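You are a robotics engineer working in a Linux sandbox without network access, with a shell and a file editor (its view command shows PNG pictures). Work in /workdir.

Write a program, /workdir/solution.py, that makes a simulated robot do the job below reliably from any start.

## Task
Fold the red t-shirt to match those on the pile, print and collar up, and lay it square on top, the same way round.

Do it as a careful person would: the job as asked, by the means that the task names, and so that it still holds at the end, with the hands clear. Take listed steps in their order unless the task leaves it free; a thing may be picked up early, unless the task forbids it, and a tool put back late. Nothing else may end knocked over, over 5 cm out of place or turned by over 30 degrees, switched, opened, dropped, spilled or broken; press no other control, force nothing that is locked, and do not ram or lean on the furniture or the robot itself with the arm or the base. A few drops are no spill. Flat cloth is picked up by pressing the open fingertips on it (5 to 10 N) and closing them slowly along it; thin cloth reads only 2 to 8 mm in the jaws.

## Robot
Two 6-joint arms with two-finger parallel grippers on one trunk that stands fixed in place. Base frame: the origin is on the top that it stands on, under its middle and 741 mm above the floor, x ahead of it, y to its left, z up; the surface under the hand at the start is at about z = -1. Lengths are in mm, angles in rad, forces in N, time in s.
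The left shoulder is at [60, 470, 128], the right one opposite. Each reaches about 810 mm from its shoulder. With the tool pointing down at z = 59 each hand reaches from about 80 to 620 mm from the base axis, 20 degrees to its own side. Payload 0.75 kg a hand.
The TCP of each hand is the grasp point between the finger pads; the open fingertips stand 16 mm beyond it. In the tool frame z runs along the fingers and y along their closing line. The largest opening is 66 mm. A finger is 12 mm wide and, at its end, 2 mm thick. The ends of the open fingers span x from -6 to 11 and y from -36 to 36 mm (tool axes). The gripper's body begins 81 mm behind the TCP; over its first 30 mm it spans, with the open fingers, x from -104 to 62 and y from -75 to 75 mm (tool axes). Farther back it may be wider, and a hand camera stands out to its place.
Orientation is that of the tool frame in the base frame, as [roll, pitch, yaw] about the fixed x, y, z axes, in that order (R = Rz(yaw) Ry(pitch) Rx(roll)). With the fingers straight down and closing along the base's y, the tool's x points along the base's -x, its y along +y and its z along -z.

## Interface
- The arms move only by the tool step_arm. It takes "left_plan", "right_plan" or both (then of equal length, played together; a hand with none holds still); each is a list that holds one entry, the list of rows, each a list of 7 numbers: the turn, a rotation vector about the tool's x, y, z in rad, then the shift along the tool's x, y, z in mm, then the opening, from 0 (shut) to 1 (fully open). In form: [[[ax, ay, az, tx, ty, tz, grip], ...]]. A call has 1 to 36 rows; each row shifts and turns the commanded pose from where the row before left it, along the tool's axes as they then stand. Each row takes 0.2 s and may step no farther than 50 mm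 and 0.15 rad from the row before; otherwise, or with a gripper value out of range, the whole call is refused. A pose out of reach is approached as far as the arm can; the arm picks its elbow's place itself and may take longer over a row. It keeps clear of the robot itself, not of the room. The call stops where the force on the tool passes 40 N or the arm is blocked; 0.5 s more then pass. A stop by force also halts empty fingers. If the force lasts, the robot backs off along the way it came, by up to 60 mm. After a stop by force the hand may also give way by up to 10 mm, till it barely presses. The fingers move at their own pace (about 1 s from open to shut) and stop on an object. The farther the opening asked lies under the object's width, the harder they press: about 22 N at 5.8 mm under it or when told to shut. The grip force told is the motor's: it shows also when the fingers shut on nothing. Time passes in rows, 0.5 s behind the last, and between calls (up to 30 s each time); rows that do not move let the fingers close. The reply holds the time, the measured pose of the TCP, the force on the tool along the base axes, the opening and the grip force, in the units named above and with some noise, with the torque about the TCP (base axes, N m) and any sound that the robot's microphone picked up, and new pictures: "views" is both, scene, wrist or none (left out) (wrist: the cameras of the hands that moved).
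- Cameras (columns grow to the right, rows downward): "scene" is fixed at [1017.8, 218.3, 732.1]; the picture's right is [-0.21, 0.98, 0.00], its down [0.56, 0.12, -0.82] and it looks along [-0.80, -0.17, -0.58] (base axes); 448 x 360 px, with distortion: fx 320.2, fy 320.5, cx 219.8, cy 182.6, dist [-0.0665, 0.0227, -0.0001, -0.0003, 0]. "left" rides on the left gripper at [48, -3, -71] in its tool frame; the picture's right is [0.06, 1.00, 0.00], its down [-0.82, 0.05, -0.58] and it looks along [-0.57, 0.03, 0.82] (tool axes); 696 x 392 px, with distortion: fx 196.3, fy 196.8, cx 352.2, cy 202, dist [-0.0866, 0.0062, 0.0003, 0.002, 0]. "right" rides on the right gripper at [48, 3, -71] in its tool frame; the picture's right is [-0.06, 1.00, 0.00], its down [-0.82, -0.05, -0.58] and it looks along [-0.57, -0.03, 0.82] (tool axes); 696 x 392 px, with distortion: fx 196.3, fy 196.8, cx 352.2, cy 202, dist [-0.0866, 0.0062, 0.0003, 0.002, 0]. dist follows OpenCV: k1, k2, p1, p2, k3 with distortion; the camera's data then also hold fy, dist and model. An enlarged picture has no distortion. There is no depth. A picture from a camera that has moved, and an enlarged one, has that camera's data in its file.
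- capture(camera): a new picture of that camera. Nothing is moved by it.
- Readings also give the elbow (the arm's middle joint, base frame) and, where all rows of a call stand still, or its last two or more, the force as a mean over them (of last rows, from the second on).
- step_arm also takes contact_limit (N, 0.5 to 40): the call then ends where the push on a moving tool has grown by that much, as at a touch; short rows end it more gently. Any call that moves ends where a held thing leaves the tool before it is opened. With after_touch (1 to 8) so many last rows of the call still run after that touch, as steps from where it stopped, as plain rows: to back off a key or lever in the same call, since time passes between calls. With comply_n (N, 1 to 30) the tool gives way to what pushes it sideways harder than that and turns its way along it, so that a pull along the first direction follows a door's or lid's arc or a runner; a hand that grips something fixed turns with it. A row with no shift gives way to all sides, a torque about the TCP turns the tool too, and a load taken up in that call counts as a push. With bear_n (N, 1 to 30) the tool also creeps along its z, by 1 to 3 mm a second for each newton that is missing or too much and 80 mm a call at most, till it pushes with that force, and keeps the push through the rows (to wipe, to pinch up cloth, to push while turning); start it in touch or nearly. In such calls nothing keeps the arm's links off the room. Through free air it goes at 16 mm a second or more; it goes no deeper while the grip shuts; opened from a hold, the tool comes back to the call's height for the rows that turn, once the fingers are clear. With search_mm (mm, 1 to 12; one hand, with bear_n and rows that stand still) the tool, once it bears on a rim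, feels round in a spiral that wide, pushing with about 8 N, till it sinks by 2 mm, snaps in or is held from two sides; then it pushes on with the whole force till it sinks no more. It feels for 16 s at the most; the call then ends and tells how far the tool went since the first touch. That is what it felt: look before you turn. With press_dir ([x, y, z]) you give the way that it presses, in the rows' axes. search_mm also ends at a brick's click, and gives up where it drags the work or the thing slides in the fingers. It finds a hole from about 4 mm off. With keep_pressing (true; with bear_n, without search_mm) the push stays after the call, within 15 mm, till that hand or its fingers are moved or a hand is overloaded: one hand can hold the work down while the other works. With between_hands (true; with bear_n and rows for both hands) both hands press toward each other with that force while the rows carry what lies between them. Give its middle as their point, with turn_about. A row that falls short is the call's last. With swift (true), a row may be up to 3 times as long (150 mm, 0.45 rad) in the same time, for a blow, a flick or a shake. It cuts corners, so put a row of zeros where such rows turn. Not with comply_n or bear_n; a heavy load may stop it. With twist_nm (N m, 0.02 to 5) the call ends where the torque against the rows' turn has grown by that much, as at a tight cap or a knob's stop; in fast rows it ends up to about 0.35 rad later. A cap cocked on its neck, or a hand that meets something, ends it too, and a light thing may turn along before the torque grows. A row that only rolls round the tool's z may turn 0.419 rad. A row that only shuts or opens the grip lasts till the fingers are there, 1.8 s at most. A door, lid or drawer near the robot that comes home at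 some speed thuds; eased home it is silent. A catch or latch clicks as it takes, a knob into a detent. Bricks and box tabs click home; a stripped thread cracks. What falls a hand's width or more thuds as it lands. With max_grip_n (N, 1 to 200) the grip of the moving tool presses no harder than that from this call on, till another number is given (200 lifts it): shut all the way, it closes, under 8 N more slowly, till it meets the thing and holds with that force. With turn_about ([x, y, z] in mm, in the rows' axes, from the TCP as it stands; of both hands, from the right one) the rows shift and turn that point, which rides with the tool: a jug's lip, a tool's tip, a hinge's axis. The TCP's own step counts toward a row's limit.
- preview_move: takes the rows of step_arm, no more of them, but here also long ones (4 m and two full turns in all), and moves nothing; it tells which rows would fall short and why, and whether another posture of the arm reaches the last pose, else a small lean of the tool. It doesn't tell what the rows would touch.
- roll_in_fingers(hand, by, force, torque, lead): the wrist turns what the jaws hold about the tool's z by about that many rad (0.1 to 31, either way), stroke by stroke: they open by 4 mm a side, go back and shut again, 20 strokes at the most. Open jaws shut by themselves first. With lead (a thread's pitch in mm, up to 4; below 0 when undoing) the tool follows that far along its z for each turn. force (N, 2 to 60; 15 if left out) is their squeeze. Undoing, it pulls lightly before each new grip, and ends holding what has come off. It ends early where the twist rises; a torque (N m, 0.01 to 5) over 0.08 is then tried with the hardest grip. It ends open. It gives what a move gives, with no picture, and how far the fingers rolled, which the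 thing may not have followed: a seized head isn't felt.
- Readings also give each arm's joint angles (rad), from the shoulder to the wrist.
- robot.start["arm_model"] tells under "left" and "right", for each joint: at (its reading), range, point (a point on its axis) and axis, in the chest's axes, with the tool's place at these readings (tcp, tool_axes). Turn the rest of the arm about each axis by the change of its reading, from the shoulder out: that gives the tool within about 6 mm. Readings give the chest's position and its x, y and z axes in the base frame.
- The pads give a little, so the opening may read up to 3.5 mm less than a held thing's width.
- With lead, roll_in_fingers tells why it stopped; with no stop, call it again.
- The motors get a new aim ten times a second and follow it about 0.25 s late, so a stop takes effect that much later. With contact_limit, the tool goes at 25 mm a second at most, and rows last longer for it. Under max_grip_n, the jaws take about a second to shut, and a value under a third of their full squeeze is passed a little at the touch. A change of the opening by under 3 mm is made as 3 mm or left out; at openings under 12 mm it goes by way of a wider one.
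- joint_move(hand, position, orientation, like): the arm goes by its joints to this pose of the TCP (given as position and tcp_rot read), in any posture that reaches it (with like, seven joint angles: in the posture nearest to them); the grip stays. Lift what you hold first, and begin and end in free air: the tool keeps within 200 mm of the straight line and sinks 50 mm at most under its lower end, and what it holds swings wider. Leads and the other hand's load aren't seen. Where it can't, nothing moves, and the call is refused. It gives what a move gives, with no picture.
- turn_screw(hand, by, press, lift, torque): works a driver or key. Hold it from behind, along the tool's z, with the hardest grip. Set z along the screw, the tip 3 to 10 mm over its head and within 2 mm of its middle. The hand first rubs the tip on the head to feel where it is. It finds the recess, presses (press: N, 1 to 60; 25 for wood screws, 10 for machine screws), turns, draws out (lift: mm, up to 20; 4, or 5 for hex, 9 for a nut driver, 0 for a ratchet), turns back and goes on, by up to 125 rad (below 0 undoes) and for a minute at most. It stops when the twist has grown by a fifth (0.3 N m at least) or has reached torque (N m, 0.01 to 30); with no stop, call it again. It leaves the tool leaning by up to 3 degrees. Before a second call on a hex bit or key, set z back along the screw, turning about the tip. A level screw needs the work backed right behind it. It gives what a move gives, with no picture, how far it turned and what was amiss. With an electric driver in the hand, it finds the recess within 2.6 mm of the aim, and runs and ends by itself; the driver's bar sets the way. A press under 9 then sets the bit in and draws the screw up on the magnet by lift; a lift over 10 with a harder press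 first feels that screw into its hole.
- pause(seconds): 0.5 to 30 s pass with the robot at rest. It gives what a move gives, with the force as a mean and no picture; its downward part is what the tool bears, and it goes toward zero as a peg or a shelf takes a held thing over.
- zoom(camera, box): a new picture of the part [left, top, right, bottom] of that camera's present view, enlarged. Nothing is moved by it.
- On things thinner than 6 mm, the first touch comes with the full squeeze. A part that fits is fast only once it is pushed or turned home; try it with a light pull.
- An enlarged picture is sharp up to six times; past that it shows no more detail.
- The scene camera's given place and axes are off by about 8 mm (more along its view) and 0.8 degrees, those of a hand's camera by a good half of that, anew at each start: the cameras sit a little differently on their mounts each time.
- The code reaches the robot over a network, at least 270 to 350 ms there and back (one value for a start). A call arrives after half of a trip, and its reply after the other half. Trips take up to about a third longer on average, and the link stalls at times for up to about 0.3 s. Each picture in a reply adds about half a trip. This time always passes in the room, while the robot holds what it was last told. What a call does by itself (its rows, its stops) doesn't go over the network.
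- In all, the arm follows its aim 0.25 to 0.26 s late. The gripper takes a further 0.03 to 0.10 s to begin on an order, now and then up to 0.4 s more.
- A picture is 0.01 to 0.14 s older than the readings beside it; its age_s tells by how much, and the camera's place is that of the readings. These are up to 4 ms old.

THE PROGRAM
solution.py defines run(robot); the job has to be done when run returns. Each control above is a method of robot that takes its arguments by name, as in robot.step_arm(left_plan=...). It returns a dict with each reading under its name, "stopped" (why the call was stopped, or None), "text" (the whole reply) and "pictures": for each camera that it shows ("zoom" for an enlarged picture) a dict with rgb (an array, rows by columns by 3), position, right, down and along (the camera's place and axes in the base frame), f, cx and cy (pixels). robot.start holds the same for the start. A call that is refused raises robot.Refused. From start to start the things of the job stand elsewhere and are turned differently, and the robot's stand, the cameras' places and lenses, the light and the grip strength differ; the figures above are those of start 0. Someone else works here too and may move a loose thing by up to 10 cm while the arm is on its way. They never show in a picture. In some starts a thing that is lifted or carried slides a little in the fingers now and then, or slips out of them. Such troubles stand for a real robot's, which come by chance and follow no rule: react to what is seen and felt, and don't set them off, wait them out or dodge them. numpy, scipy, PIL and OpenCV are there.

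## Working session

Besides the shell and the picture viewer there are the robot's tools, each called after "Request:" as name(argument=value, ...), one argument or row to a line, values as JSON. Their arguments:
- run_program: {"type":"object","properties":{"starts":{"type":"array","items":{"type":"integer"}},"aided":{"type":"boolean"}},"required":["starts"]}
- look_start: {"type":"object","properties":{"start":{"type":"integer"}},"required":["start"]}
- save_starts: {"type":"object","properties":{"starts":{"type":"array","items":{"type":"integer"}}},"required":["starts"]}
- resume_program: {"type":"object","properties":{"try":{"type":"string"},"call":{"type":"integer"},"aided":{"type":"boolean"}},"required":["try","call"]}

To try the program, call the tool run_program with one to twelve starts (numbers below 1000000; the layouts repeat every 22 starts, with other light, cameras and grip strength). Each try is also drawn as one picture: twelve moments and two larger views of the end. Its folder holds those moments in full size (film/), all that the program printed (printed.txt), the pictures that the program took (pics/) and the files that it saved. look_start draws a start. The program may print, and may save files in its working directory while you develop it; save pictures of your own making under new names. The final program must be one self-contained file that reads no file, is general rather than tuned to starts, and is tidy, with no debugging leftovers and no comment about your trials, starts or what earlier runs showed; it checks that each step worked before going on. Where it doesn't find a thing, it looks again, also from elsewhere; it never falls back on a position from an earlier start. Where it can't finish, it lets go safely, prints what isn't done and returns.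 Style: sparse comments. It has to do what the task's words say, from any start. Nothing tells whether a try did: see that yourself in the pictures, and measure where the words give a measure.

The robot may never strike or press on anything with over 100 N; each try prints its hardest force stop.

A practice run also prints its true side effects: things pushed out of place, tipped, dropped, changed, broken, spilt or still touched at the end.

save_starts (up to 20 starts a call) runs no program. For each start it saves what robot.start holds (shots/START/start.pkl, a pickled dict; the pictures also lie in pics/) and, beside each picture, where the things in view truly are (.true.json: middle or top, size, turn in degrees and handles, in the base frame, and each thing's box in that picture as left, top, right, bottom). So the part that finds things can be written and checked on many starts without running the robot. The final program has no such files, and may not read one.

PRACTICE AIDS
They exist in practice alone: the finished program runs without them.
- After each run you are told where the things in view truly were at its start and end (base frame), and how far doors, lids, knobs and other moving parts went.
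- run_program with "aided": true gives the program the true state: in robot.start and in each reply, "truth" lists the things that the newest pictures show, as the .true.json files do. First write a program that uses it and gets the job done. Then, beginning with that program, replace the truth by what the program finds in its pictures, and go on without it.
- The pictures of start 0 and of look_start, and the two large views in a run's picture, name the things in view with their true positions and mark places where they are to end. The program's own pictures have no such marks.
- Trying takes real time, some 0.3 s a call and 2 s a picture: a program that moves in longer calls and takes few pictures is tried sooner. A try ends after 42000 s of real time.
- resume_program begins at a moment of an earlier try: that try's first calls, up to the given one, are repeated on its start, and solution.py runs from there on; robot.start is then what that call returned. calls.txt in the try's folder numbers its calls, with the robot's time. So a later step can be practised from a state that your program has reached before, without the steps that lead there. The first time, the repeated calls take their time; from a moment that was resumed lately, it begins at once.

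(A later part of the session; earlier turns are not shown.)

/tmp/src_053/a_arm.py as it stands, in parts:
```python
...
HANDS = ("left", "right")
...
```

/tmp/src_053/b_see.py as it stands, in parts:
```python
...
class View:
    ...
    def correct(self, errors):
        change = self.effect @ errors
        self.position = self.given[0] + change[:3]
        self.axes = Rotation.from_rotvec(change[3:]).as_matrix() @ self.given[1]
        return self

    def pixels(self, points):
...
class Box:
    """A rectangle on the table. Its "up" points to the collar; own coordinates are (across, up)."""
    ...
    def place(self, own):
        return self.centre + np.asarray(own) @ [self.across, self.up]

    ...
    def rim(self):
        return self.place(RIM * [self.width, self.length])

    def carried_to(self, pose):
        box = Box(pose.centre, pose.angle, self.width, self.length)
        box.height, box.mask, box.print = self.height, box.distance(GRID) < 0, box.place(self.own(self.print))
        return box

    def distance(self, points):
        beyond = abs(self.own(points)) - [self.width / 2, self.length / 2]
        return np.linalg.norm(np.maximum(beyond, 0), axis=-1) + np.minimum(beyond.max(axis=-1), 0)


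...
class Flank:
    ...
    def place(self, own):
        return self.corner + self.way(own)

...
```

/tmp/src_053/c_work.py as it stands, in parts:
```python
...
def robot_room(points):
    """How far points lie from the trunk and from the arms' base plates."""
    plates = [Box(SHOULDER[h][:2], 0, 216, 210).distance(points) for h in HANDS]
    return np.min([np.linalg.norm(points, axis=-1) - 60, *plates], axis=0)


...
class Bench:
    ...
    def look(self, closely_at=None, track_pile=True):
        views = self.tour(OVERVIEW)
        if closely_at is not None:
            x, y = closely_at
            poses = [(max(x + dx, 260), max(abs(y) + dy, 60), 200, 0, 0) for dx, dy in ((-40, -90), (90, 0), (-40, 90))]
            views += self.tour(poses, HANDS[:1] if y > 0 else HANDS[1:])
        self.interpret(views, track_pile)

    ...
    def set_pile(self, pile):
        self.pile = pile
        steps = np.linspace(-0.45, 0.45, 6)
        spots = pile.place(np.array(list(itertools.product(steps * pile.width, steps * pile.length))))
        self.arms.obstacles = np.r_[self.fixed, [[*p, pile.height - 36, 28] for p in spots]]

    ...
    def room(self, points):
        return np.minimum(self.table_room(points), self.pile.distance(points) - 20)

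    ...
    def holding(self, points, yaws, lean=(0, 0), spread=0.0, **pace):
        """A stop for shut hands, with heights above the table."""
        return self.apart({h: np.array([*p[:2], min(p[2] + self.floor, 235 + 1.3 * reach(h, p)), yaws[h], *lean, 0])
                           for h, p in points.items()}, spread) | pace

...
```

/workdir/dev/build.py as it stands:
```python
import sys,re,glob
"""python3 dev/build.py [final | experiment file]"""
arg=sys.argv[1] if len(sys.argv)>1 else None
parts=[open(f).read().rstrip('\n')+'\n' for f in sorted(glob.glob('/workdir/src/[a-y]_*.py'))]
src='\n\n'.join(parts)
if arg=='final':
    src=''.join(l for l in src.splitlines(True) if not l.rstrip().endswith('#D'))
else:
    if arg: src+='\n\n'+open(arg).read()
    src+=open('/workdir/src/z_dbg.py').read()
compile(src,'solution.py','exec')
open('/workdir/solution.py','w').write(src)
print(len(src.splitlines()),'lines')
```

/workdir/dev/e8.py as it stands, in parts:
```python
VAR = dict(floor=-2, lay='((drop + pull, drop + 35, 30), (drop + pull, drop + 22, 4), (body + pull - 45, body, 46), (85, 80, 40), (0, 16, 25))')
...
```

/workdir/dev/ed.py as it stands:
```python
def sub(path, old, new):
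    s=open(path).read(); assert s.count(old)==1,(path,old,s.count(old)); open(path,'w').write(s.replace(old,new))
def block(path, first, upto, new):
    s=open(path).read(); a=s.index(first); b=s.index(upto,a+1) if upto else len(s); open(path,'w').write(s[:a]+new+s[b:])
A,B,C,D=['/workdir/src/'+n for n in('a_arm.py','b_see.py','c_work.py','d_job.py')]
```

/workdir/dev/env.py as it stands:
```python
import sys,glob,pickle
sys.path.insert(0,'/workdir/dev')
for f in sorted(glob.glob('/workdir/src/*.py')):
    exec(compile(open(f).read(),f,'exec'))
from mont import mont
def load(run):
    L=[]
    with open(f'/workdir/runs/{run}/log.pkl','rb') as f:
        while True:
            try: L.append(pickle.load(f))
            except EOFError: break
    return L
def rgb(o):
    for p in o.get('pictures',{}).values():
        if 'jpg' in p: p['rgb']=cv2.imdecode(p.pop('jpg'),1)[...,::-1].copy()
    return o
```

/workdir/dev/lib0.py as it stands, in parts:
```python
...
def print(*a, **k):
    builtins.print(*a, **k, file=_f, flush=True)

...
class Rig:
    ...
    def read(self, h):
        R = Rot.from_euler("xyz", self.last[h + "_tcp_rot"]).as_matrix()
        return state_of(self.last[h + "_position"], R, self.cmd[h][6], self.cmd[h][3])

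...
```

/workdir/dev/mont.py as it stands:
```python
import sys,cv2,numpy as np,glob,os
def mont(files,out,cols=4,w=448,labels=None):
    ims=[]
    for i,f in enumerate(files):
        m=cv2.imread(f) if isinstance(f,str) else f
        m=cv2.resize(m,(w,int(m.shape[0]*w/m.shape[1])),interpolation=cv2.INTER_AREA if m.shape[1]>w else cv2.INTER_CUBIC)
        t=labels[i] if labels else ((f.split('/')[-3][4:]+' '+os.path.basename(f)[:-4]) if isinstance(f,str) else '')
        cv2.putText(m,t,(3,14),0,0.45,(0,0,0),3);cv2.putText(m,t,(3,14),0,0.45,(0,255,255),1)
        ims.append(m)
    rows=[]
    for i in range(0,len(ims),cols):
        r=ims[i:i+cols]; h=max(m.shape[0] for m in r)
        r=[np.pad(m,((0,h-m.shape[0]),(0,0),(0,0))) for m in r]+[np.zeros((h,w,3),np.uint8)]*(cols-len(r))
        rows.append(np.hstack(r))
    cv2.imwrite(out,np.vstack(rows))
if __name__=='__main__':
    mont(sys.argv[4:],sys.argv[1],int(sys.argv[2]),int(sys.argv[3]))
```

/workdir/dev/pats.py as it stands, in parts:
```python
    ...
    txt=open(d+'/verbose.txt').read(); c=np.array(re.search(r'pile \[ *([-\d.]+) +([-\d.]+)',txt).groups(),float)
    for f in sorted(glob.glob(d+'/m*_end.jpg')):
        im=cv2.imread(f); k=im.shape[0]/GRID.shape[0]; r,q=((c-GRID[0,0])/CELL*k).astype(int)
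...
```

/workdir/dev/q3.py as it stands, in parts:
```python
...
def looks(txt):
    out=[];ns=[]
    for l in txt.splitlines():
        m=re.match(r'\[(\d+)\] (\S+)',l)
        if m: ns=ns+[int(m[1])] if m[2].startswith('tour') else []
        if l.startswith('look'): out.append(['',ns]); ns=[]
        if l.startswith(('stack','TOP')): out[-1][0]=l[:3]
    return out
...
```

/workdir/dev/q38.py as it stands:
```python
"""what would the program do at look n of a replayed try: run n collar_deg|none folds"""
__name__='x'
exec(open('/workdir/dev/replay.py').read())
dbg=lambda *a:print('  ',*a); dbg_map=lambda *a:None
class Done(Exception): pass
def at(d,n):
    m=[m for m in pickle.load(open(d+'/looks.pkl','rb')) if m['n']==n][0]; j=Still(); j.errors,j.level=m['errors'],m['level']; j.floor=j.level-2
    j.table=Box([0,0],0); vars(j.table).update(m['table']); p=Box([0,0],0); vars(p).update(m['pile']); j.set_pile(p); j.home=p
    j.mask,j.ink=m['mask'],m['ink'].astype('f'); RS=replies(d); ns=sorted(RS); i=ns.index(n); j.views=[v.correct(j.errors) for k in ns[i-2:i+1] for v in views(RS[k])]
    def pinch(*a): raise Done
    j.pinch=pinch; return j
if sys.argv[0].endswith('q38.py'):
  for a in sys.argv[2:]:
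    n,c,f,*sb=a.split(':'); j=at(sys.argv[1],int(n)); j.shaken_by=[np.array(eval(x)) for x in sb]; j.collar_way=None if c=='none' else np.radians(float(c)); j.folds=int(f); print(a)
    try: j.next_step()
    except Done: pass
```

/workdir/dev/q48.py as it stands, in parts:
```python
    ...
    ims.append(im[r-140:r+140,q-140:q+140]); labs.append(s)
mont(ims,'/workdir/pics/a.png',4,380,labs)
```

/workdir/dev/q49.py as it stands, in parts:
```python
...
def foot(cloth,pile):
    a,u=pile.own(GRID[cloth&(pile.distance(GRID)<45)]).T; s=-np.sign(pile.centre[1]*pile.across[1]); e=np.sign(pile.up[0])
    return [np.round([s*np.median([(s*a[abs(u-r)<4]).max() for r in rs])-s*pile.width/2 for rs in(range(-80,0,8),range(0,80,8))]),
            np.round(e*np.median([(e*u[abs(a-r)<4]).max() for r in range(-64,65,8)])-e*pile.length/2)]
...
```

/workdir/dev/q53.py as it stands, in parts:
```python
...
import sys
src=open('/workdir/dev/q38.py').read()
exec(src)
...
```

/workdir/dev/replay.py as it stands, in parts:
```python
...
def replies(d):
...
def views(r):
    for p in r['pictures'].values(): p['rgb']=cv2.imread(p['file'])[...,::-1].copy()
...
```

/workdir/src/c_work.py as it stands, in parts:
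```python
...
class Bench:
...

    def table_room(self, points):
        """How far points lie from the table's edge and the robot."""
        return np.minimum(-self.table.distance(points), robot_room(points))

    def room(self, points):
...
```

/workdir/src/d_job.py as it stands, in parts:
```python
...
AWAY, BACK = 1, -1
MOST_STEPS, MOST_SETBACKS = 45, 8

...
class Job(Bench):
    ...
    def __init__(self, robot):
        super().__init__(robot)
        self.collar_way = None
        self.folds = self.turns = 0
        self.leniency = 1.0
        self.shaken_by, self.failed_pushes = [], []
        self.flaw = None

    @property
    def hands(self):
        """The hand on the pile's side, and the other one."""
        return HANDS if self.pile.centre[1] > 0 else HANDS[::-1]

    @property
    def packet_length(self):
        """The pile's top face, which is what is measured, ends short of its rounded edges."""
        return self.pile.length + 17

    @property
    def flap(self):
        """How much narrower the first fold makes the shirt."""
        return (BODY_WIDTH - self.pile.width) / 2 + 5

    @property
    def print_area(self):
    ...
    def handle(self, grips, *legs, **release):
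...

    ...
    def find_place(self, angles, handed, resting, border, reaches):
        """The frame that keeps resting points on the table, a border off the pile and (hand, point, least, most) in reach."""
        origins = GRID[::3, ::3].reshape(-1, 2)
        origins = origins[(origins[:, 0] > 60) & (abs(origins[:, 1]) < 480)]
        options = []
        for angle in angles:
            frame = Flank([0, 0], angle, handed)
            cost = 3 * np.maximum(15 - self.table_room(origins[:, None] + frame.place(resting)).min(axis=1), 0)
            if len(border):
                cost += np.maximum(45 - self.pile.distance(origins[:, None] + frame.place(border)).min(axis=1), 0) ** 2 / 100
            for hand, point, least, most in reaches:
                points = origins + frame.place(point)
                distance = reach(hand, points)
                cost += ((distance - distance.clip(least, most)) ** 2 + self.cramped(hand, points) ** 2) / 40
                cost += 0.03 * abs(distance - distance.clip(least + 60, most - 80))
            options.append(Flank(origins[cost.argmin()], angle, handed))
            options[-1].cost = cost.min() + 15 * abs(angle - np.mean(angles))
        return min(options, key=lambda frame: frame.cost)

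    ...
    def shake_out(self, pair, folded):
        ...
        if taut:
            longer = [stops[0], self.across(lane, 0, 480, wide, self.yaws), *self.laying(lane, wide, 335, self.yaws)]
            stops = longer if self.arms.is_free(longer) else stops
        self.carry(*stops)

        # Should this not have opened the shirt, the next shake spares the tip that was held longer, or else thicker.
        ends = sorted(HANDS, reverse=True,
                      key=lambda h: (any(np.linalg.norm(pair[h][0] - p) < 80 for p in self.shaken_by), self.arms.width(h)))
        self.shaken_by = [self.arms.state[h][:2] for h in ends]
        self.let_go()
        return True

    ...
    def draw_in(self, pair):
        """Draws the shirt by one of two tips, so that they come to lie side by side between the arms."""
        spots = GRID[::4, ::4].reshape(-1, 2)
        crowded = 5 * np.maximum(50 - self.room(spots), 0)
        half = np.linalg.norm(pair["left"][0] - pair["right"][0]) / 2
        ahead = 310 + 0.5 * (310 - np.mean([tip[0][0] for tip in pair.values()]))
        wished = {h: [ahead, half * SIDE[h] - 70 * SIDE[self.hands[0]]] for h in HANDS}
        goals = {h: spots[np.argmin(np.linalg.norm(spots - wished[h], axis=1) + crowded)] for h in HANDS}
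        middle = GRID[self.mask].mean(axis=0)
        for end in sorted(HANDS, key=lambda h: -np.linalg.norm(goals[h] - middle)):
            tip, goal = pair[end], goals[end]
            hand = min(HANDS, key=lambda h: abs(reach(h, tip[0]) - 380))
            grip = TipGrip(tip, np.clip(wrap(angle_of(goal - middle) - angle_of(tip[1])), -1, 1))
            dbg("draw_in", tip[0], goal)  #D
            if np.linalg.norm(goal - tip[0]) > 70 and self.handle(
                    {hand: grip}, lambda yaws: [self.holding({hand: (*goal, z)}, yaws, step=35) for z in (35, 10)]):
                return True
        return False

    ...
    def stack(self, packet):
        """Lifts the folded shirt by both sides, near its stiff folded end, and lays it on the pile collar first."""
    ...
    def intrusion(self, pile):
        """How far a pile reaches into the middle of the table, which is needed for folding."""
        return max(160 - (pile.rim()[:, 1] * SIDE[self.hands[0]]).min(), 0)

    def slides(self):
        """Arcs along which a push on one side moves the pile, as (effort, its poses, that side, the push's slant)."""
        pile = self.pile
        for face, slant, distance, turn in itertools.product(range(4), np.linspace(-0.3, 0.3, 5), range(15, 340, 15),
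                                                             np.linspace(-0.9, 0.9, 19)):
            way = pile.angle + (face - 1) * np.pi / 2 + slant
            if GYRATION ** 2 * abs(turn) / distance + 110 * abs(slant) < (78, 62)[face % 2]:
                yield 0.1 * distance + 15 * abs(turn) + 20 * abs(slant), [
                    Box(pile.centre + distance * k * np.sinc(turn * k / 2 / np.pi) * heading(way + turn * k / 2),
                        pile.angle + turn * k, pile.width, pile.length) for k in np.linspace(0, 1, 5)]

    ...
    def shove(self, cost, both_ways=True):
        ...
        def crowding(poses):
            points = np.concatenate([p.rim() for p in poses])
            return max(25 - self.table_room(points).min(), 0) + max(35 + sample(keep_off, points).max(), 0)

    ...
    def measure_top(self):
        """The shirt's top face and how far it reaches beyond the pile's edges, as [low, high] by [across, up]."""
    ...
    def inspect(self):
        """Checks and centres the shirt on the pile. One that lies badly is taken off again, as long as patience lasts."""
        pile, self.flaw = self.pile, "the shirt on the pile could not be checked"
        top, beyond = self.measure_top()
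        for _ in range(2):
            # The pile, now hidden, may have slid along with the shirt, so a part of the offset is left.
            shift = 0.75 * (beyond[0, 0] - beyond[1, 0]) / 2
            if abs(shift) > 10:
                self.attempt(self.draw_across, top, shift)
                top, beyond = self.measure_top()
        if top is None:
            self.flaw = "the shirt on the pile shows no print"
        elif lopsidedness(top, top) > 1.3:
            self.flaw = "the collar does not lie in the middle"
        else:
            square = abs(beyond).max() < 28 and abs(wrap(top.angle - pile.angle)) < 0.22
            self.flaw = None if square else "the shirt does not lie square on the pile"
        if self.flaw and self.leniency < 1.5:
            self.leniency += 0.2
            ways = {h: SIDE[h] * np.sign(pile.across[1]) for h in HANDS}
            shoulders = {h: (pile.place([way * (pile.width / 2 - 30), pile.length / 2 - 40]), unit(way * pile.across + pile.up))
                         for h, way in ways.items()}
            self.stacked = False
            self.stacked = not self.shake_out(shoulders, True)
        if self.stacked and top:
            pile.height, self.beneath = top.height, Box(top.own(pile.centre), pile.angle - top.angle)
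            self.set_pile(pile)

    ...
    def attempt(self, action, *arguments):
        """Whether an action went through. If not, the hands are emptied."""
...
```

```bash
cd /workdir && sed -n 235,330p src/b_see.py | grep -n "def folded_top" -A32; cat > dev/q54.py <<'E'
"""crops of the pile in all views of some looks: run n n ..."""
exec(open('/workdir/dev/q38.py').read())
d=sys.argv[1]; ms={m['n']:m for m in pickle.load(open(d+'/looks.pkl','rb'))}; RS=replies(d); ns=sorted(RS); ims=[];labs=[]
for n in map(int,sys.argv[2:]):
    m=ms[n]; i=ns.index(n); p=m['pile']; b=Box(p['centre'],p['angle'],215,244); got=[]
    for k in ns[i-2:i+4]:
        for v in views(RS[k]):
            v.correct(m['errors']); P=b.rim(); u,w=v.pixels(np.c_[P,np.full(len(P),m['level']+3)])
            if (u<0).mean()>.3 or (w<0).mean()>.3 or (w>392).mean()>.3 or (u>696).mean()>.3: continue
            c=np.array(v.pixels(np.r_[b.centre,20][None])).ravel(); r=max(np.ptp(u[u>0]),np.ptp(w[u>0]))*.62; s=300/(2*r)
            M=np.array([[s,0,150-s*c[0]],[0,s,150-s*c[1]]]); im=cv2.warpAffine(v.data['rgb'],M,(300,300),flags=cv2.INTER_CUBIC)[...,::-1].copy()
            for a,e in zip(u,w): cv2.circle(im,tuple((M@[a,e,1]).astype(int).tolist()),1,(255,255,0),-1)
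            got.append((im,f'{k}{v.camera}'))
    got=(got+[(np.zeros((300,300,3),np.uint8),'')]*10)[:10]; ims+=[g[0] for g in got]; labs+=[g[1] for g in got]
mont(ims,'/workdir/pics/a.png',5,300,labs)
E
python3 dev/q54.py runs/053_start2296 130 142
```

```text
86:def folded_top(views, blob, table, height=None, angle=None):
87-    """The top face of what lies folded in a blob, with its height and print, or None if it shows no print."""
88-    near = morph(blob, cv2.MORPH_DILATE, 15)
89-    height = height or print_height(views, depth_in(blob) > 0.3 * depth_in(blob).max(), table)
90-    ink = cloth_map(views, height)[1] * near
91-    faces = blobs(cloth_map(views, height - 6)[0] & near, 15000)
92-    if area(ink > 0.4) < 3000 or not faces:
93-        return None
94-    middle = GRID[ink > 0.4].mean(axis=0)
95-    box = fit_box(faces[0], angle_of(GRID[faces[0]].mean(axis=0) - middle) if angle is None else angle)
96-    box.height, box.mask, box.print, box.print_way = height, faces[0], middle, print_frame(ink, near, box.angle).angle
```

View /workdir/pics/a.png

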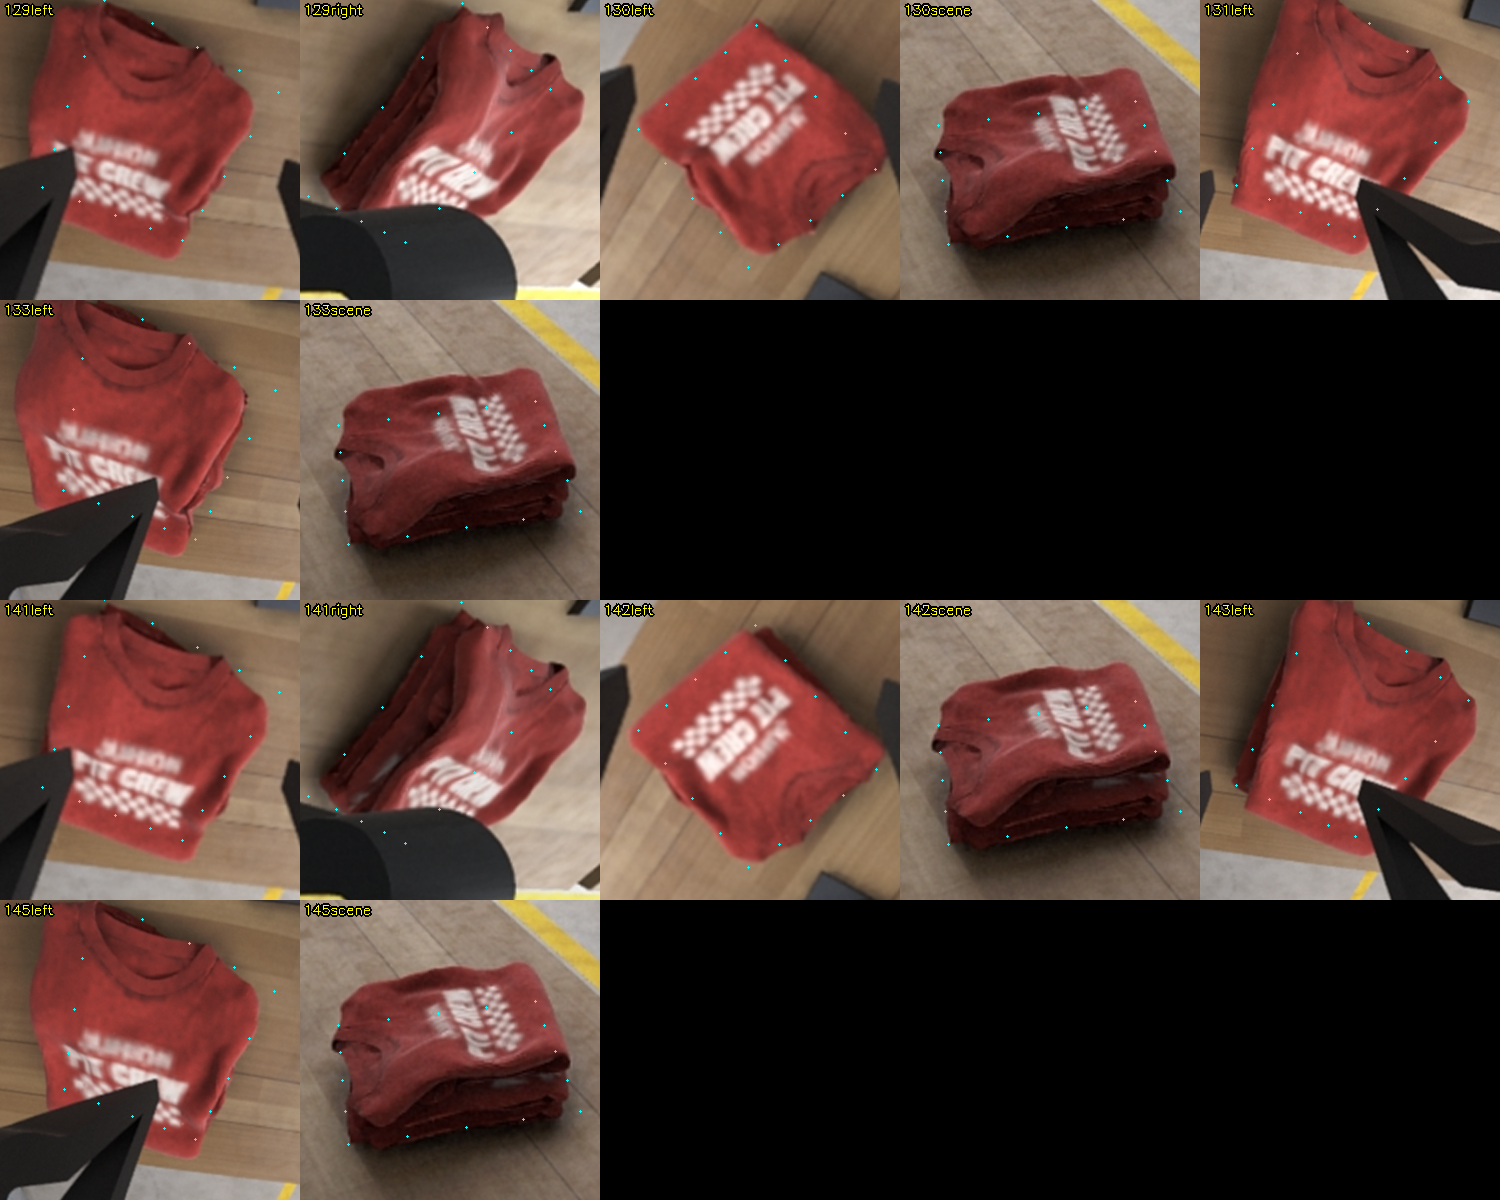

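```bash
cd /workdir && cat > dev/q55.py <<'E'
"""strips of the pile's foot before and after stacking"""
exec(open('/workdir/dev/q38.py').read())
out={}
for d in sys.argv[1:]:
    ms=pickle.load(open(d+'/looks.pkl','rb')); ends=sorted(int(f[-11:-8]) for f in glob.glob(d+'/m*_end.jpg'))
    if not ends: continue
    RS=replies(d); ns=sorted(RS); k=[m['n'] for m in ms].index(ends[0]); m=ms[k-1]; p=m['pile']; pile=Box(p['centre'],p['angle'],p['width'],p['length'])
    VS=[[v.correct(m['errors']) for q in ns[ns.index(n)-2:ns.index(n)+1] for v in views(RS[q])] for n in (m['n'],ends[0])]
    res=[]
    for pair in zip(*VS):
        a=pile.own(pair[0].position[:2])[0]; slant=(abs(a)-pile.width/2)/pair[0].position[2]
        if slant<.55: continue
        own=np.stack(np.meshgrid(np.sign(a)*(pile.width/2+np.arange(-50,70,1.)),np.arange(-110,110,1.)),-1)
        P=np.dstack([pile.place(own),np.full(own.shape[:2],m['level']+3)])
        res.append((pair[0].camera,slant,np.sign(a),[[cv2.remap(l.astype('f'),*v.pixels(P),cv2.INTER_LINEAR) for l in (v.data['rgb'],v.cloth,v.clear)] for v in pair]))
    out[d[-4:]]=res
pickle.dump(out,open(f'/tmp/foot_{os.getpid()}.pkl','wb'))
E
rm -f /tmp/foot_*; python3 dev/q55.py runs/053_* runs/045_* & python3 dev/q55.py runs/052_* runs/046_*; wait
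cat > dev/q56.py <<'E'
exec(open('/workdir/dev/env.py').read())
F={}
for f in glob.glob('/tmp/foot_*'): F|=pickle.load(open(f,'rb'))
ims=[];labs=[]
for s in sys.argv[1:]:
    for cam,sl,sg,pair in F[s]:
        im=np.hstack([(255*(p[0][...,::-1]/255)**.7).astype(np.uint8) for p in pair]).copy()
        c=np.hstack([p[1]>.5 for p in pair]).astype(np.uint8); cv2.drawContours(im,cv2.findContours(c,0,1)[0],-1,(0,255,0),1)
        ims.append(im); labs.append(f'{s} {cam} {sl:.1f}')
mont(ims,'/workdir/pics/a.png',6,240,labs)
E
python3 dev/q56.py 2296 2265 2281 2288 2289 2301 2303 2277 2280 2297
```

```text
(no output)
```

View /workdir/pics/a.png

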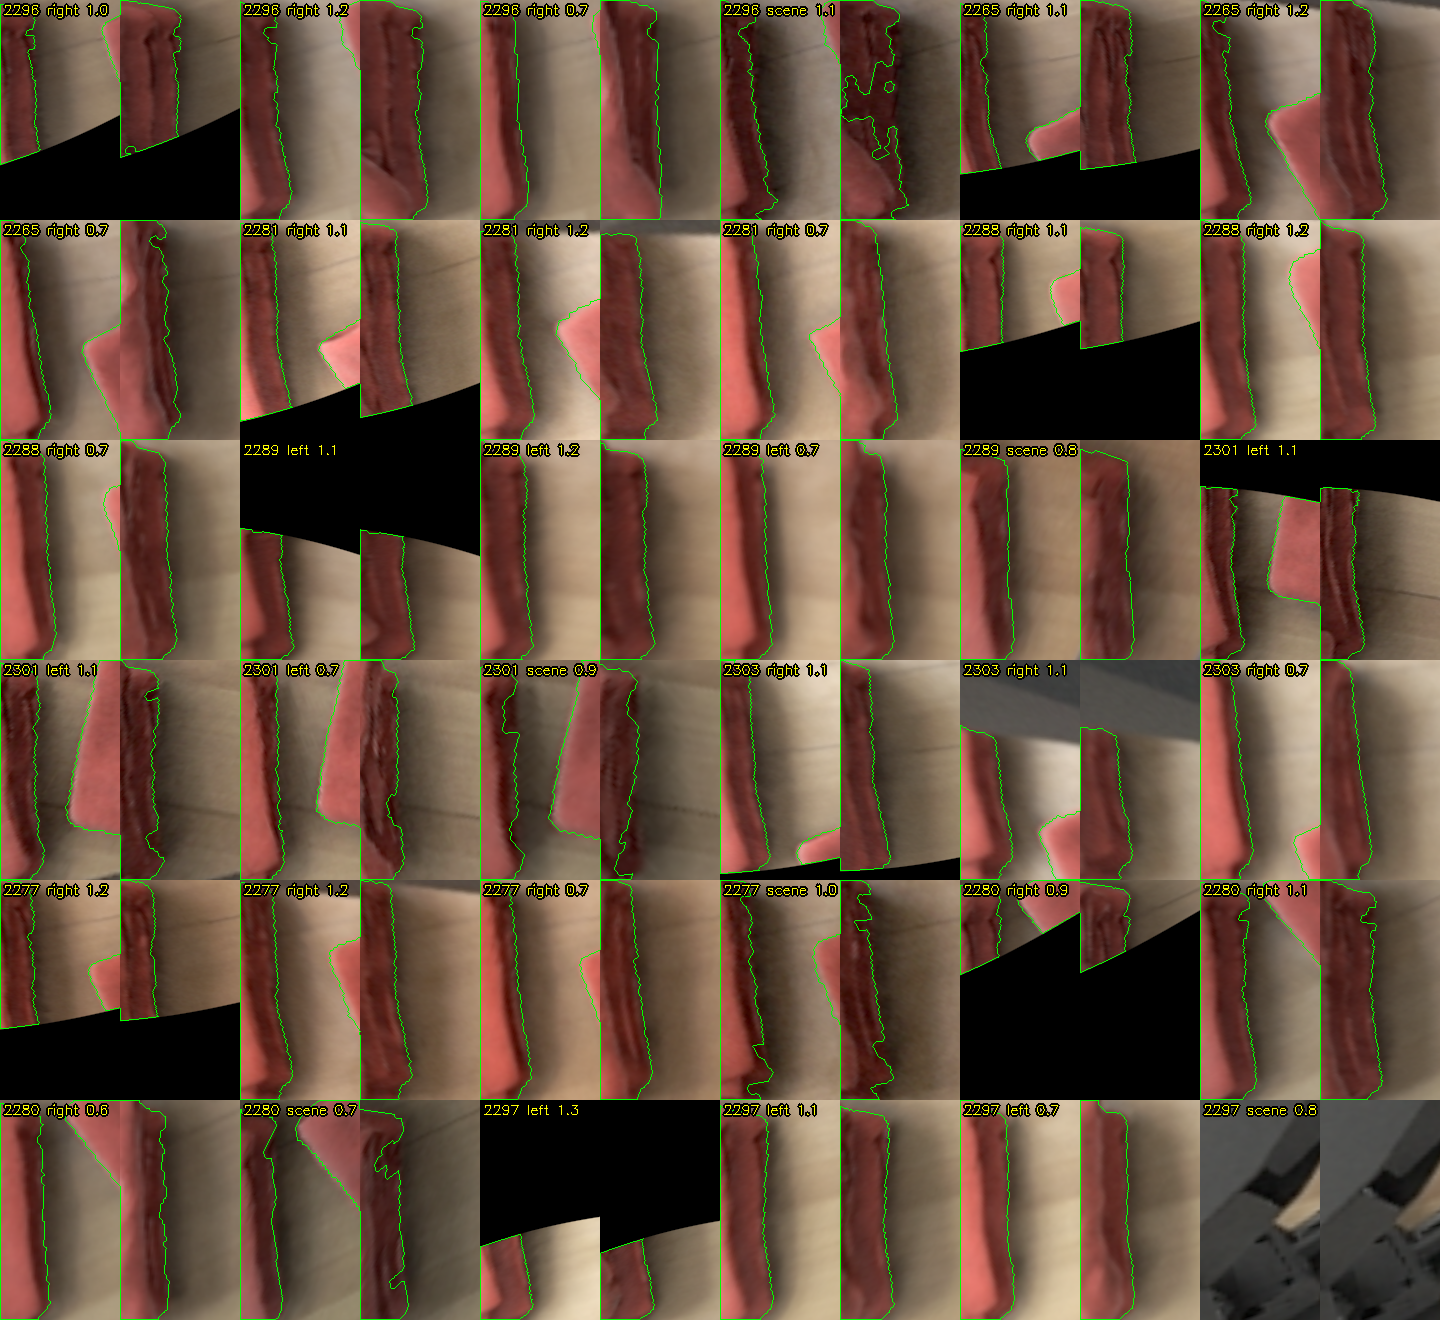

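```bash
cd /workdir && cat > dev/q57.py <<'E'
exec(open('/workdir/dev/env.py').read())
import warnings; warnings.simplefilter('ignore')
F={}
for f in glob.glob('/tmp/foot_*'): F|=pickle.load(open(f,'rb'))
for s in sorted(F):
    r=[];D=[]
    for cam,sl,sg,pair in F[s]:
        if cam=='scene': continue
        e=[]
        for rgb,cloth,clear in pair:
            first=np.argmin(cloth[20:-20]>.5,axis=1).astype(float); first[first<5]=np.nan; e.append(first)
        d=sg*(e[1]-e[0]); D.append(d); r.append(f'{sl:.1f}:{np.nanmedian(d):.0f}({np.isfinite(d).sum()})')
    D=np.array(D); T=[l for l in open(glob.glob(f'runs/0[45]*_start{s}/verbose.txt')[0]) if l.startswith('TOP')]
    print(s,*r,'all',np.nanmedian(D),'ends',np.nanmedian(D[:,:60]),np.nanmedian(D[:,-60:]),[t.split(']')[0][5:] for t in T])
E
python3 dev/q57.py
```

```text
2255 1.2:-3(137) 1.2:-4(180) 0.7:-5(180) all -4.0 ends -4.0 -8.0 ['-19.  13.', '-8. 11.']
2256 1.1:-3(150) 1.1:1(180) 0.7:13(180) all 2.0 ends 6.5 2.0 ['-2. -8.']
2257 1.2:-1(147) 1.1:0(180) 0.7:-1(180) all -1.0 ends -1.0 -1.0 [' 7. -8.']
2258 0.9:-5(67) 1.1:-2(171) 0.6:-8(180) all -5.0 ends -5.0 -4.0 ['-9.  2.']
2259 1.1:0(180) 1.0:0(166) 0.6:0(180) all 0.0 ends 0.0 0.0 ['-5.  2.']
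2260 1.0:0(135) 1.2:0(171) 0.7:0(180) all 0.0 ends 0.0 0.0 ['-5. -3.']
2261 1.0:-4(121) 1.2:-1(180) 0.7:1(180) all 0.0 ends -1.5 0.0 ['-1. -1.']
2262 1.1:-1(157) 0.9:2(152) 0.6:-2(180) all -1.0 ends -2.0 0.0 ['-3.  1.']
2263 1.1:0(110) 1.0:-3(180) 0.6:-13(180) all -4.0 ends -3.0 -9.0 ['-17.  -6.', ' 4. -6.']
2264 1.0:-3(77) 1.1:0(174) 0.6:0(180) all 0.0 ends -1.0 0.0 [' 2. -6.']
2265 1.1:-21(150) 1.2:-21(180) 0.7:-12(180) all -19.0 ends -24.0 -15.0 ['-14. -13.', ' -6. -11.']
2266 1.1:0(125) 1.2:0(180) 0.7:1(180) all 0.0 ends 0.0 1.0 [' 4. -3.']
2267 1.2:-2(100) 1.3:-3(180) 0.7:-3(180) all -3.0 ends -4.0 -2.0 [' 1. -6.']
2268 1.1:-4(180) 1.1:-3(166) 0.7:-4(180) all -4.0 ends -6.0 -2.0 ['-2. -8.']
2269 1.1:-8(180) 1.2:-5(127) 0.7:-5(180) all -6.0 ends -8.0 -5.0 []
2270 1.1:0(140) 1.2:-1(180) 0.7:-1(180) all -1.0 ends 0.0 -1.0 ['5. 1.']
2271 1.1:1(157) 1.1:-1(180) 0.6:1(180) all 1.0 ends 0.0 1.0 ['-3. -0.']
2272 1.2:-13(31) 1.0:-7(180) 0.7:-6(180) all -8.0 ends -12.0 -3.0 ['-11.  -8.']
2273 1.2:-4(93) 1.2:-2(180) 0.7:-6(180) all -4.0 ends -5.0 -3.0 ['-0. -3.']
2274 1.0:-5(127) 1.2:2(180) 0.7:-5(180) all -3.0 ends -3.0 0.0 ['-1. -1.']
2275 1.2:0(46) 1.1:-1(180) 0.7:-1(180) all -1.0 ends -1.0 0.0 [' 7. -5.']
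2276 1.1:-2(154) 1.1:0(180) 0.7:-2(180) all -1.0 ends -3.0 -1.0 ['-1.  0.']
2277 1.2:-1(121) 1.2:1(180) 0.7:-0(180) all 0.0 ends 0.0 0.0 [' 5. -6.']
2278 1.1:-1(136) 1.2:0(180) 0.7:1(180) all 0.0 ends 0.0 0.0 [' 2. -5.']
2279 1.1:0(157) 1.0:0(180) 0.7:0(180) all 0.0 ends 0.0 0.0 ['-1. -8.']
2280 0.9:-8(71) 1.1:-6(180) 0.6:0(180) all -4.0 ends -5.0 -3.0 ['-3. -7.']
2281 1.1:-2(177) 1.2:-2(180) 0.7:-3(180) all -3.0 ends -3.0 -2.0 [' 6. -0.']
2282 1.0:-4(139) 1.2:1(172) 0.7:-1(180) all -1.0 ends -1.0 0.0 ['-3. -7.']
2283 1.0:0(102) 1.2:1(180) 0.7:0(180) all 0.0 ends 0.0 1.0 [' 4. -2.']
2284 1.2:-2(154) 1.1:1(180) 0.6:-1(180) all -1.0 ends -1.0 0.0 [' 3. -1.']
2285 1.1:0(111) 0.9:0(180) 0.6:0(180) all 0.0 ends 0.0 0.0 ['-7. -4.']
2286 1.0:0(92) 1.1:0(180) 0.6:-1(180) all 0.0 ends 0.0 0.0 ['-7. -3.']
2287 1.1:-4(156) 1.1:-4(180) 0.7:-4(180) all -4.0 ends -5.0 -2.0 ['-0. -7.']
2288 1.1:0(109) 1.2:0(180) 0.7:0(180) all 0.0 ends 0.0 0.0 [' 1. -1.']
2289 1.1:-1(110) 1.2:0(180) 0.7:-1(180) all -1.0 ends -1.0 -1.0 ['-4. -1.']
2291 1.0:-9(180) 1.1:-3(85) 0.7:-2(180) all -4.0 ends -8.0 -3.0 ['-6. -8.']
2293 1.1:0(137) 1.1:0(170) 0.6:-1(180) all 0.0 ends 0.0 0.0 ['-2. -3.']
2295 1.2:-5(110) 1.2:-6(180) 0.7:-6(180) all -6.0 ends -6.5 -4.0 ['-1. -7.']
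2296 1.0:-23(137) 1.2:-21(180) 0.7:-17(180) all -20.0 ends -24.0 -16.0 ['-23.  -6.', '-7. -5.']
2297 1.3:-1(47) 1.1:0(180) 0.7:0(180) all 0.0 ends 0.0 0.0 ['-8. -6.']
2301 1.1:-1(152) 1.1:2(180) 0.7:1(180) all 0.5 ends 0.0 1.0 [' 0. -9.']
2303 1.1:1(180) 1.1:0(133) 0.7:1(180) all 1.0 ends 0.0 1.0 ['5. 2.']
2305 1.0:-3(121) 1.2:-2(180) 0.7:-3(180) all -2.0 ends -3.0 -2.0 [' 3. -0.']
2308 1.0:-1(87) 1.1:1(180) 0.7:0(180) all 0.0 ends 0.0 0.0 ['-5. -5.']
```

```bash
cd /workdir && python3 - <<'E'
exec(open('dev/ed.py').read())
sub(B,'''def folded_top(views, blob''','''def foot_shift(before, after, pile, height):
    """How far a pile has slid across between two like sets of views, judged by the slanting ones that show its foot."""
    shifts, outs, ups = [], pile.width / 2 + np.arange(-50, 50), np.arange(-90, 91, 5)
    for pair in zip(before, after):
        across = pile.own(pair[0].position[:2])[0]
        if (pair[0].camera in HANDS and abs(across) - pile.width / 2 > 0.55 * pair[0].position[2]
                and np.linalg.norm(pair[0].position - pair[1].position) < 30):
            spots = pile.place(np.dstack(np.meshgrid(np.sign(across) * outs, ups)))
            points = np.dstack([spots, np.full(spots.shape[:2], height)])
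            old, new = (cv2.remap(v.cloth.astype(np.uint8), *v.pixels(points), cv2.INTER_NEAREST).argmin(axis=1) for v in pair)
            shifts += list(np.sign(across) * (new - old)[np.minimum(old, new) > 5])
    return np.median(shifts or [0])


def folded_top(views, blob''')
sub(D,'''        pile = self.pile
        self.look(pile.centre, track_pile=False)
''','''        pile, before = self.pile, self.views
        self.look(pile.centre, track_pile=False)
        slide = foot_shift(before, self.views, pile, self.level + 3)
        dbg("slide", slide)  #D
        self.set_pile(pile := pile.carried_to(Box(pile.place([slide, 0]), pile.angle)))
''')
sub(D,'''        pile, self.flaw = self.pile, "the shirt on the pile could not be checked"
''','''        self.flaw = "the shirt on the pile could not be checked"
''')
sub(D,'''            # The pile, now hidden, may have slid along with the shirt, so a part of the offset is left.
            shift = 0.75 * (beyond[0, 0] - beyond[1, 0]) / 2
            if abs(shift) > 10:
                self.attempt(self.draw_across, top, shift)
                top, beyond = self.measure_top()
''','''            shift = (beyond[0, 0] - beyond[1, 0]) / 2
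            if abs(shift) > 12:
                self.attempt(self.draw_across, top, 0.85 * shift)
                top, beyond = self.measure_top()
        pile = self.pile
''')
sub(D,'self.folds = self.turns = 0','self.folds = self.turns = self.draws = 0')
sub(D,'MOST_STEPS, MOST_SETBACKS = 45, 8','MOST_STEPS, MOST_SETBACKS, MOST_DRAWS = 45, 8, 6')
sub(D,'''        self.shaken_by = [self.arms.state[h][:2] for h in ends]
''','''        self.shaken_by, self.draws = [self.arms.state[h][:2] for h in ends], 0
''')
sub(D,'''            if np.linalg.norm(goal - tip[0]) > 70 and self.handle(
                    {hand: grip}, lambda yaws: [self.holding({hand: (*goal, z)}, yaws, step=35) for z in (35, 10)]):
''','''            if self.draws < MOST_DRAWS and np.linalg.norm(goal - tip[0]) > 70 and self.handle(
                    {hand: grip}, lambda yaws: [self.holding({hand: (*goal, z)}, yaws, step=35) for z in (35, 10)]):
                self.draws += 1
''')
E
grep -n "def carried_to" -A8 src/b_see.py; grep -n "print_way" src/*.py | cut -c1-120; grep -n "def find_table" -A24 src/b_see.py; grep -n "class Flank" -A14 src/b_see.py; sed -n 262,268p src/d_job.py
```

```text
233:    def carried_to(self, pose):
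234-        box = Box(pose.centre, pose.angle, self.width, self.length)
235-        box.height, box.mask, box.print = self.height, box.distance(GRID) < 0, box.place(self.own(self.print))
236-        return box
237-
238-    def distance(self, points):
239-        beyond = abs(self.own(points)) - [self.width / 2, self.length / 2]
240-        return np.linalg.norm(np.maximum(beyond, 0), axis=-1) + np.minimum(beyond.max(axis=-1), 0)
241-
src/b_see.py:344:    box.height, box.mask, box.print, box.print_way = height, faces[0], middle, print_frame(ink, near, b
src/b_see.py:350:    aside, skew = box.own(top.print)[0], wrap(top.print_way - box.angle)
243:def find_table(views, height):
244-    """The rectangle that holds the most of the table's colour and the least of any other."""
245-    votes, weights = np.zeros((2, *GRID.shape[:2]), np.float32)
246-    middle = Box([280, 0], 0, 700, 300).distance(GRID) < 0
247-    for hand in HANDS:
248-        maps = [v.from_above(height, v.yellow, v.wood, v.clear & ~v.cloth) for v in views if v.camera == hand]
249-        maps = [(yellow, wood, (clear > 0.99) * (steep > 0.45) * steep ** 2) for yellow, wood, clear, steep in maps]
250-        usual = np.median(np.concatenate([yellow[middle & (wood * weight > 0)] for yellow, wood, weight in maps]))
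251-        for yellow, _, weight in maps:
252-            votes += weight * np.clip(0.17 - abs(yellow - usual), -0.05, 0.05)
253-            weights += weight
254-    votes = (votes / (weights + 0.1) - 0.002).ravel()
255-    fits = []
256-    for angle in np.radians(np.arange(-30, 31)):
257-        frame = Box([0, 0], angle)
258-        across, ahead = (frame.own(GRID).reshape(-1, 2) // 5).astype(int).T
259-        front, right, left = (np.cumsum(np.bincount(index[part], votes[part])) for index, part in (
260-            (ahead, (ahead > 35) & (abs(across) < 100)), (across, (ahead > 35) & (ahead < 90) & (across > 0)),
261-            (-across, (ahead > 35) & (ahead < 90) & (across < 0))))
262-        low, high = 5 * np.array([-left.argmax(), -10]), 5 * np.array([right.argmax() + 1, front.argmax() + 1])
263-        fits.append(Box(frame.place((low + high) / 2), angle, *(high - low)))
264-    return max(fits, key=lambda box: votes[((box.distance(GRID) < 0) & (GRID[..., 0] > 175)).ravel()].sum())
265-
266-
267-def is_walled(views, table, height):
368:class Flank:
369-    """One side of a spread shirt. Own coordinates run from its hem corner: (outward, toward the collar)."""
370-
371-    def __init__(self, corner, angle, handed):
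372-        self.corner, self.angle, self.handed = np.array(corner, float), angle, handed
373-        self.up, self.out = heading(angle), heading(angle + handed * np.pi / 2)
374-
375-    def way(self, own):
376-        return np.asarray(own) @ [self.out, self.up]
377-
378-    def place(self, own):
379-        return self.corner + self.way(own)
380-
381-    def own(self, points):
382-        return (points - self.corner) @ np.transpose([self.out, self.up])
                points = {h: frame.place([0, (u - mean) * min(0.94 + share / 8, 1)]) for h, u in held.items()}
                ahead = max(150 - min(p[0] for p in points.values()), 0)
                stops.append(self.holding({h: (p[0] + ahead, p[1], z) for h, p in points.items()}, partly(yaws, grips, share)))
            return stops

        def lay(yaws):
            return [self.holding({h: (*goal.place([-away, u]), z) for h, u in held.items()}, yaws, step=step)
```

```bash
cd /workdir && cp -r src /tmp/src_054a && cat dev/env.py | head -12 && python3 - <<'E'
exec(open('dev/ed.py').read())
sub(C,'''    def table_room(self, points):
        """How far points lie from the table's edge and the robot."""
        return np.minimum(-self.table.distance(points), robot_room(points))
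''','''    @property
    def shortfall(self):
        """How much deeper the table would have to be for all of the shirt to lie on it."""
        return max(self.table.distance(np.array([480, 0])), 0)

    def table_room(self, points, overhang=0.0):
        """How far points lie from the table's edge and the robot."""
        return np.minimum(overhang - self.table.distance(points), robot_room(points))
''')
sub(D,'''            cost = 3 * np.maximum(15 - self.table_room(origins[:, None] + frame.place(resting)).min(axis=1), 0)
''','''            room = self.table_room(origins[:, None] + frame.place(resting), VAR.get("over", 0.8) * self.shortfall)
            cost = 3 * np.maximum(15 - room.min(axis=1), 0)
''')
sub(D,'max(160 - (pile.rim()','max(160 + VAR.get("far", 1) * self.shortfall - (pile.rim()')
sub(D,'max(25 - self.table_room(points).min(), 0)','max(25 - self.table_room(points, self.shortfall / 2).min(), 0)')
E
python3 dev/build.py dev/e8.py >/dev/null; (python3 dev/t6.py 14 2>&1 | cut -c1-260 > /tmp/o1 &) ; python3 dev/t6.py 2298 -v 2>&1 | grep -v "^   " | cut -c1-260; cat /tmp/o1
```

```text
import sys,glob,pickle
sys.path.insert(0,'/workdir/dev')
for f in sorted(glob.glob('/workdir/src/*.py')):
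    exec(compile(open(f).read(),f,'exec'))
from mont import mont
def load(run):
    L=[]
    with open(f'/workdir/runs/{run}/log.pkl','rb') as f:
        while True:
            try: L.append(pickle.load(f))
            except EOFError: break
    return L
shove {'left': array([ 36.41097997, 215.17915524,   7.45066696,  -2.94325843,   0.34313865,   0.06896277,   1.        ])} 135 77 [296. 241.] -180.0
shake_out [127.5 -82.5] -5.0 27 197
plan 0.36 0 [] {'left': [175.36, -48.7, -0.55, -1.36, 0.08, -0.39, 0.72], 'right': [275.33, -218.08, -0.55, 2.62, -0.35, 0.2, 0.72]}
spread_out [112.5 -67.5] -5.0 330 45 287
plan 0.15 0 [] {'left': [148.56, 61.75, -0.55, 1.48, 0.06, -0.01, 0.62], 'right': [123.4, -228.23, -0.55, 1.48, 0.06, -0.01, 0.62]}
turn_over -59 [ 217.5 -405. ] 102.0 87 55 442 435
plan 0.74 0 [] {'right': [441.97, 20.56, -0.55, 1.51, -0.04, 0.3, 0.62], 'left': [154.68, 43.12, -0.55, 1.19, 0.06, -0.02, 0.65]}
turn_over -29 [ 217.5 -405. ] 102.0 87 -20 293 416
plan 0.94 0 [] {'right': [444.1, 45.55, -0.55, 1.51, -0.03, 0.4, 0.62], 'left': [171.9, 68.67, -0.55, 1.2, 0.06, -0.02, 0.65]}
turn_over -59 [ 217.5 -405. ] 102.0 87 55 446 435
plan 0.14 0 [] {'right': [473.18, -342.2, -0.55, 0.22, -0.01, 0.06, 0.62], 'left': [362.3, 70.28, -0.55, -0.1, -0.01, -0.06, 0.65]}
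fold_side {'right': array([-30.60070376,  28.03274616]), 'left': array([ 54.66683844, 332.54246902])} {'right': np.float64(-70.41884427580015), 'left': np.float64(-66.92198693194598)}
plan 0.93 0 [] {'right': [473.1, -321.87, -0.55, -1.35, -0.06, -0.01, 0.62], 'left': [492.76, -11.35, -0.55, 1.79, 0.03, -0.4, 0.7]}
turn_over -29 [ 217.5 -405. ] 102.0 87 -20 462 416
plan 0.14 0 [] {'right': [390.63, -359.46, -0.55, 0.22, -0.01, 0.06, 0.62], 'left': [299.63, 72.9, -0.55, -0.08, -0.0, -0.06, 0.65]}
fold_in_half [ 269. -157.] 208 467 232.48142802184037 {'left': array([-86.0834846 , 183.08431576]), 'right': array([ 86.7031257, 183.0140528])} 290 82.18838870582454
plan 1.12 0 [] {'left': [142.02, 28.16, -0.55, 0.21, 0.31, 0.0, 0.73], 'right': [311.04, 64.02, -0.55, 0.21, 0.21, -0.02, 0.73]}
hem end 56.43441225953859 56.43441225953859 0.0
pairs [(492, [372.0, -148.0], [172.0, -190.0]), (483, [172.0, -190.0], [372.0, -148.0]), (374, [322.0, 88.0], [172.0, -190.0])]
shake_out [127.5 -82.5] -5.0 27 185
plan 2.36 0 [] {'left': [360.83, -139.77, -0.55, -3.73, 0.5, -0.33, 0.72], 'right': [180.23, -178.33, -0.55, 0.99, 0.22, 0.33, 0.72]}
stack [247.50115029 -51.25541167] -1.361356816555577 206.9657670065159 242.7602707133323 -1.7802358370342162 {'left': np.float64(102.19305632910496), 'right': np.float64(-102.22818780872856)} 162 -39
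plan 0.28 0 [] {'left': [153.61, -28.91, -0.55, -1.36, 0.2, 0.04, 0.82], 'right': [324.22, 7.36, -0.55, 1.78, -0.2, -0.04, 0.82]}
REGRIP {'left': np.float64(-1.0), 'right': np.float64(-1.0)}
held {'left': array([71.83952711, -0.        ]), 'right': array([-65.87465859,   0.        ])}
shake_out [127.5 -82.5] -5.0 27 127
plan 0.68 0 [] {'left': [233.07, 304.6, 39.45, -0.79, 0.28, -0.28, 0.72], 'right': [233.07, 177.4, 39.45, 0.79, 0.42, 0.42, 0.72]}
shove {'left': array([421.32989105, 253.00500146,   7.45066696,  -0.        ,  -0.5       ,   0.        ,   1.        ])} 136 1 [162. 228.] -169.0
##### 2298 [162. 228.] ([128, -82], -5, 27) ([112, -68], -5, 330, 45) ([218, -405], 102, 87, 55) 275 619 push shake spread turnUP turnDOWN again side unstrip half unpack stack off push [296. 241.] -180 0 1 296.7 14
##### 14 [225. 198.] ([142, -75], -5, 10) ([128, -52], -10, 330, 7) ([232, -412], 102, 52, 55) 305 599 push shake spread turnUP turnDOWN again side unstrip half unpack push stack off push [291. 267.] 160 2 6 308.5 12
```

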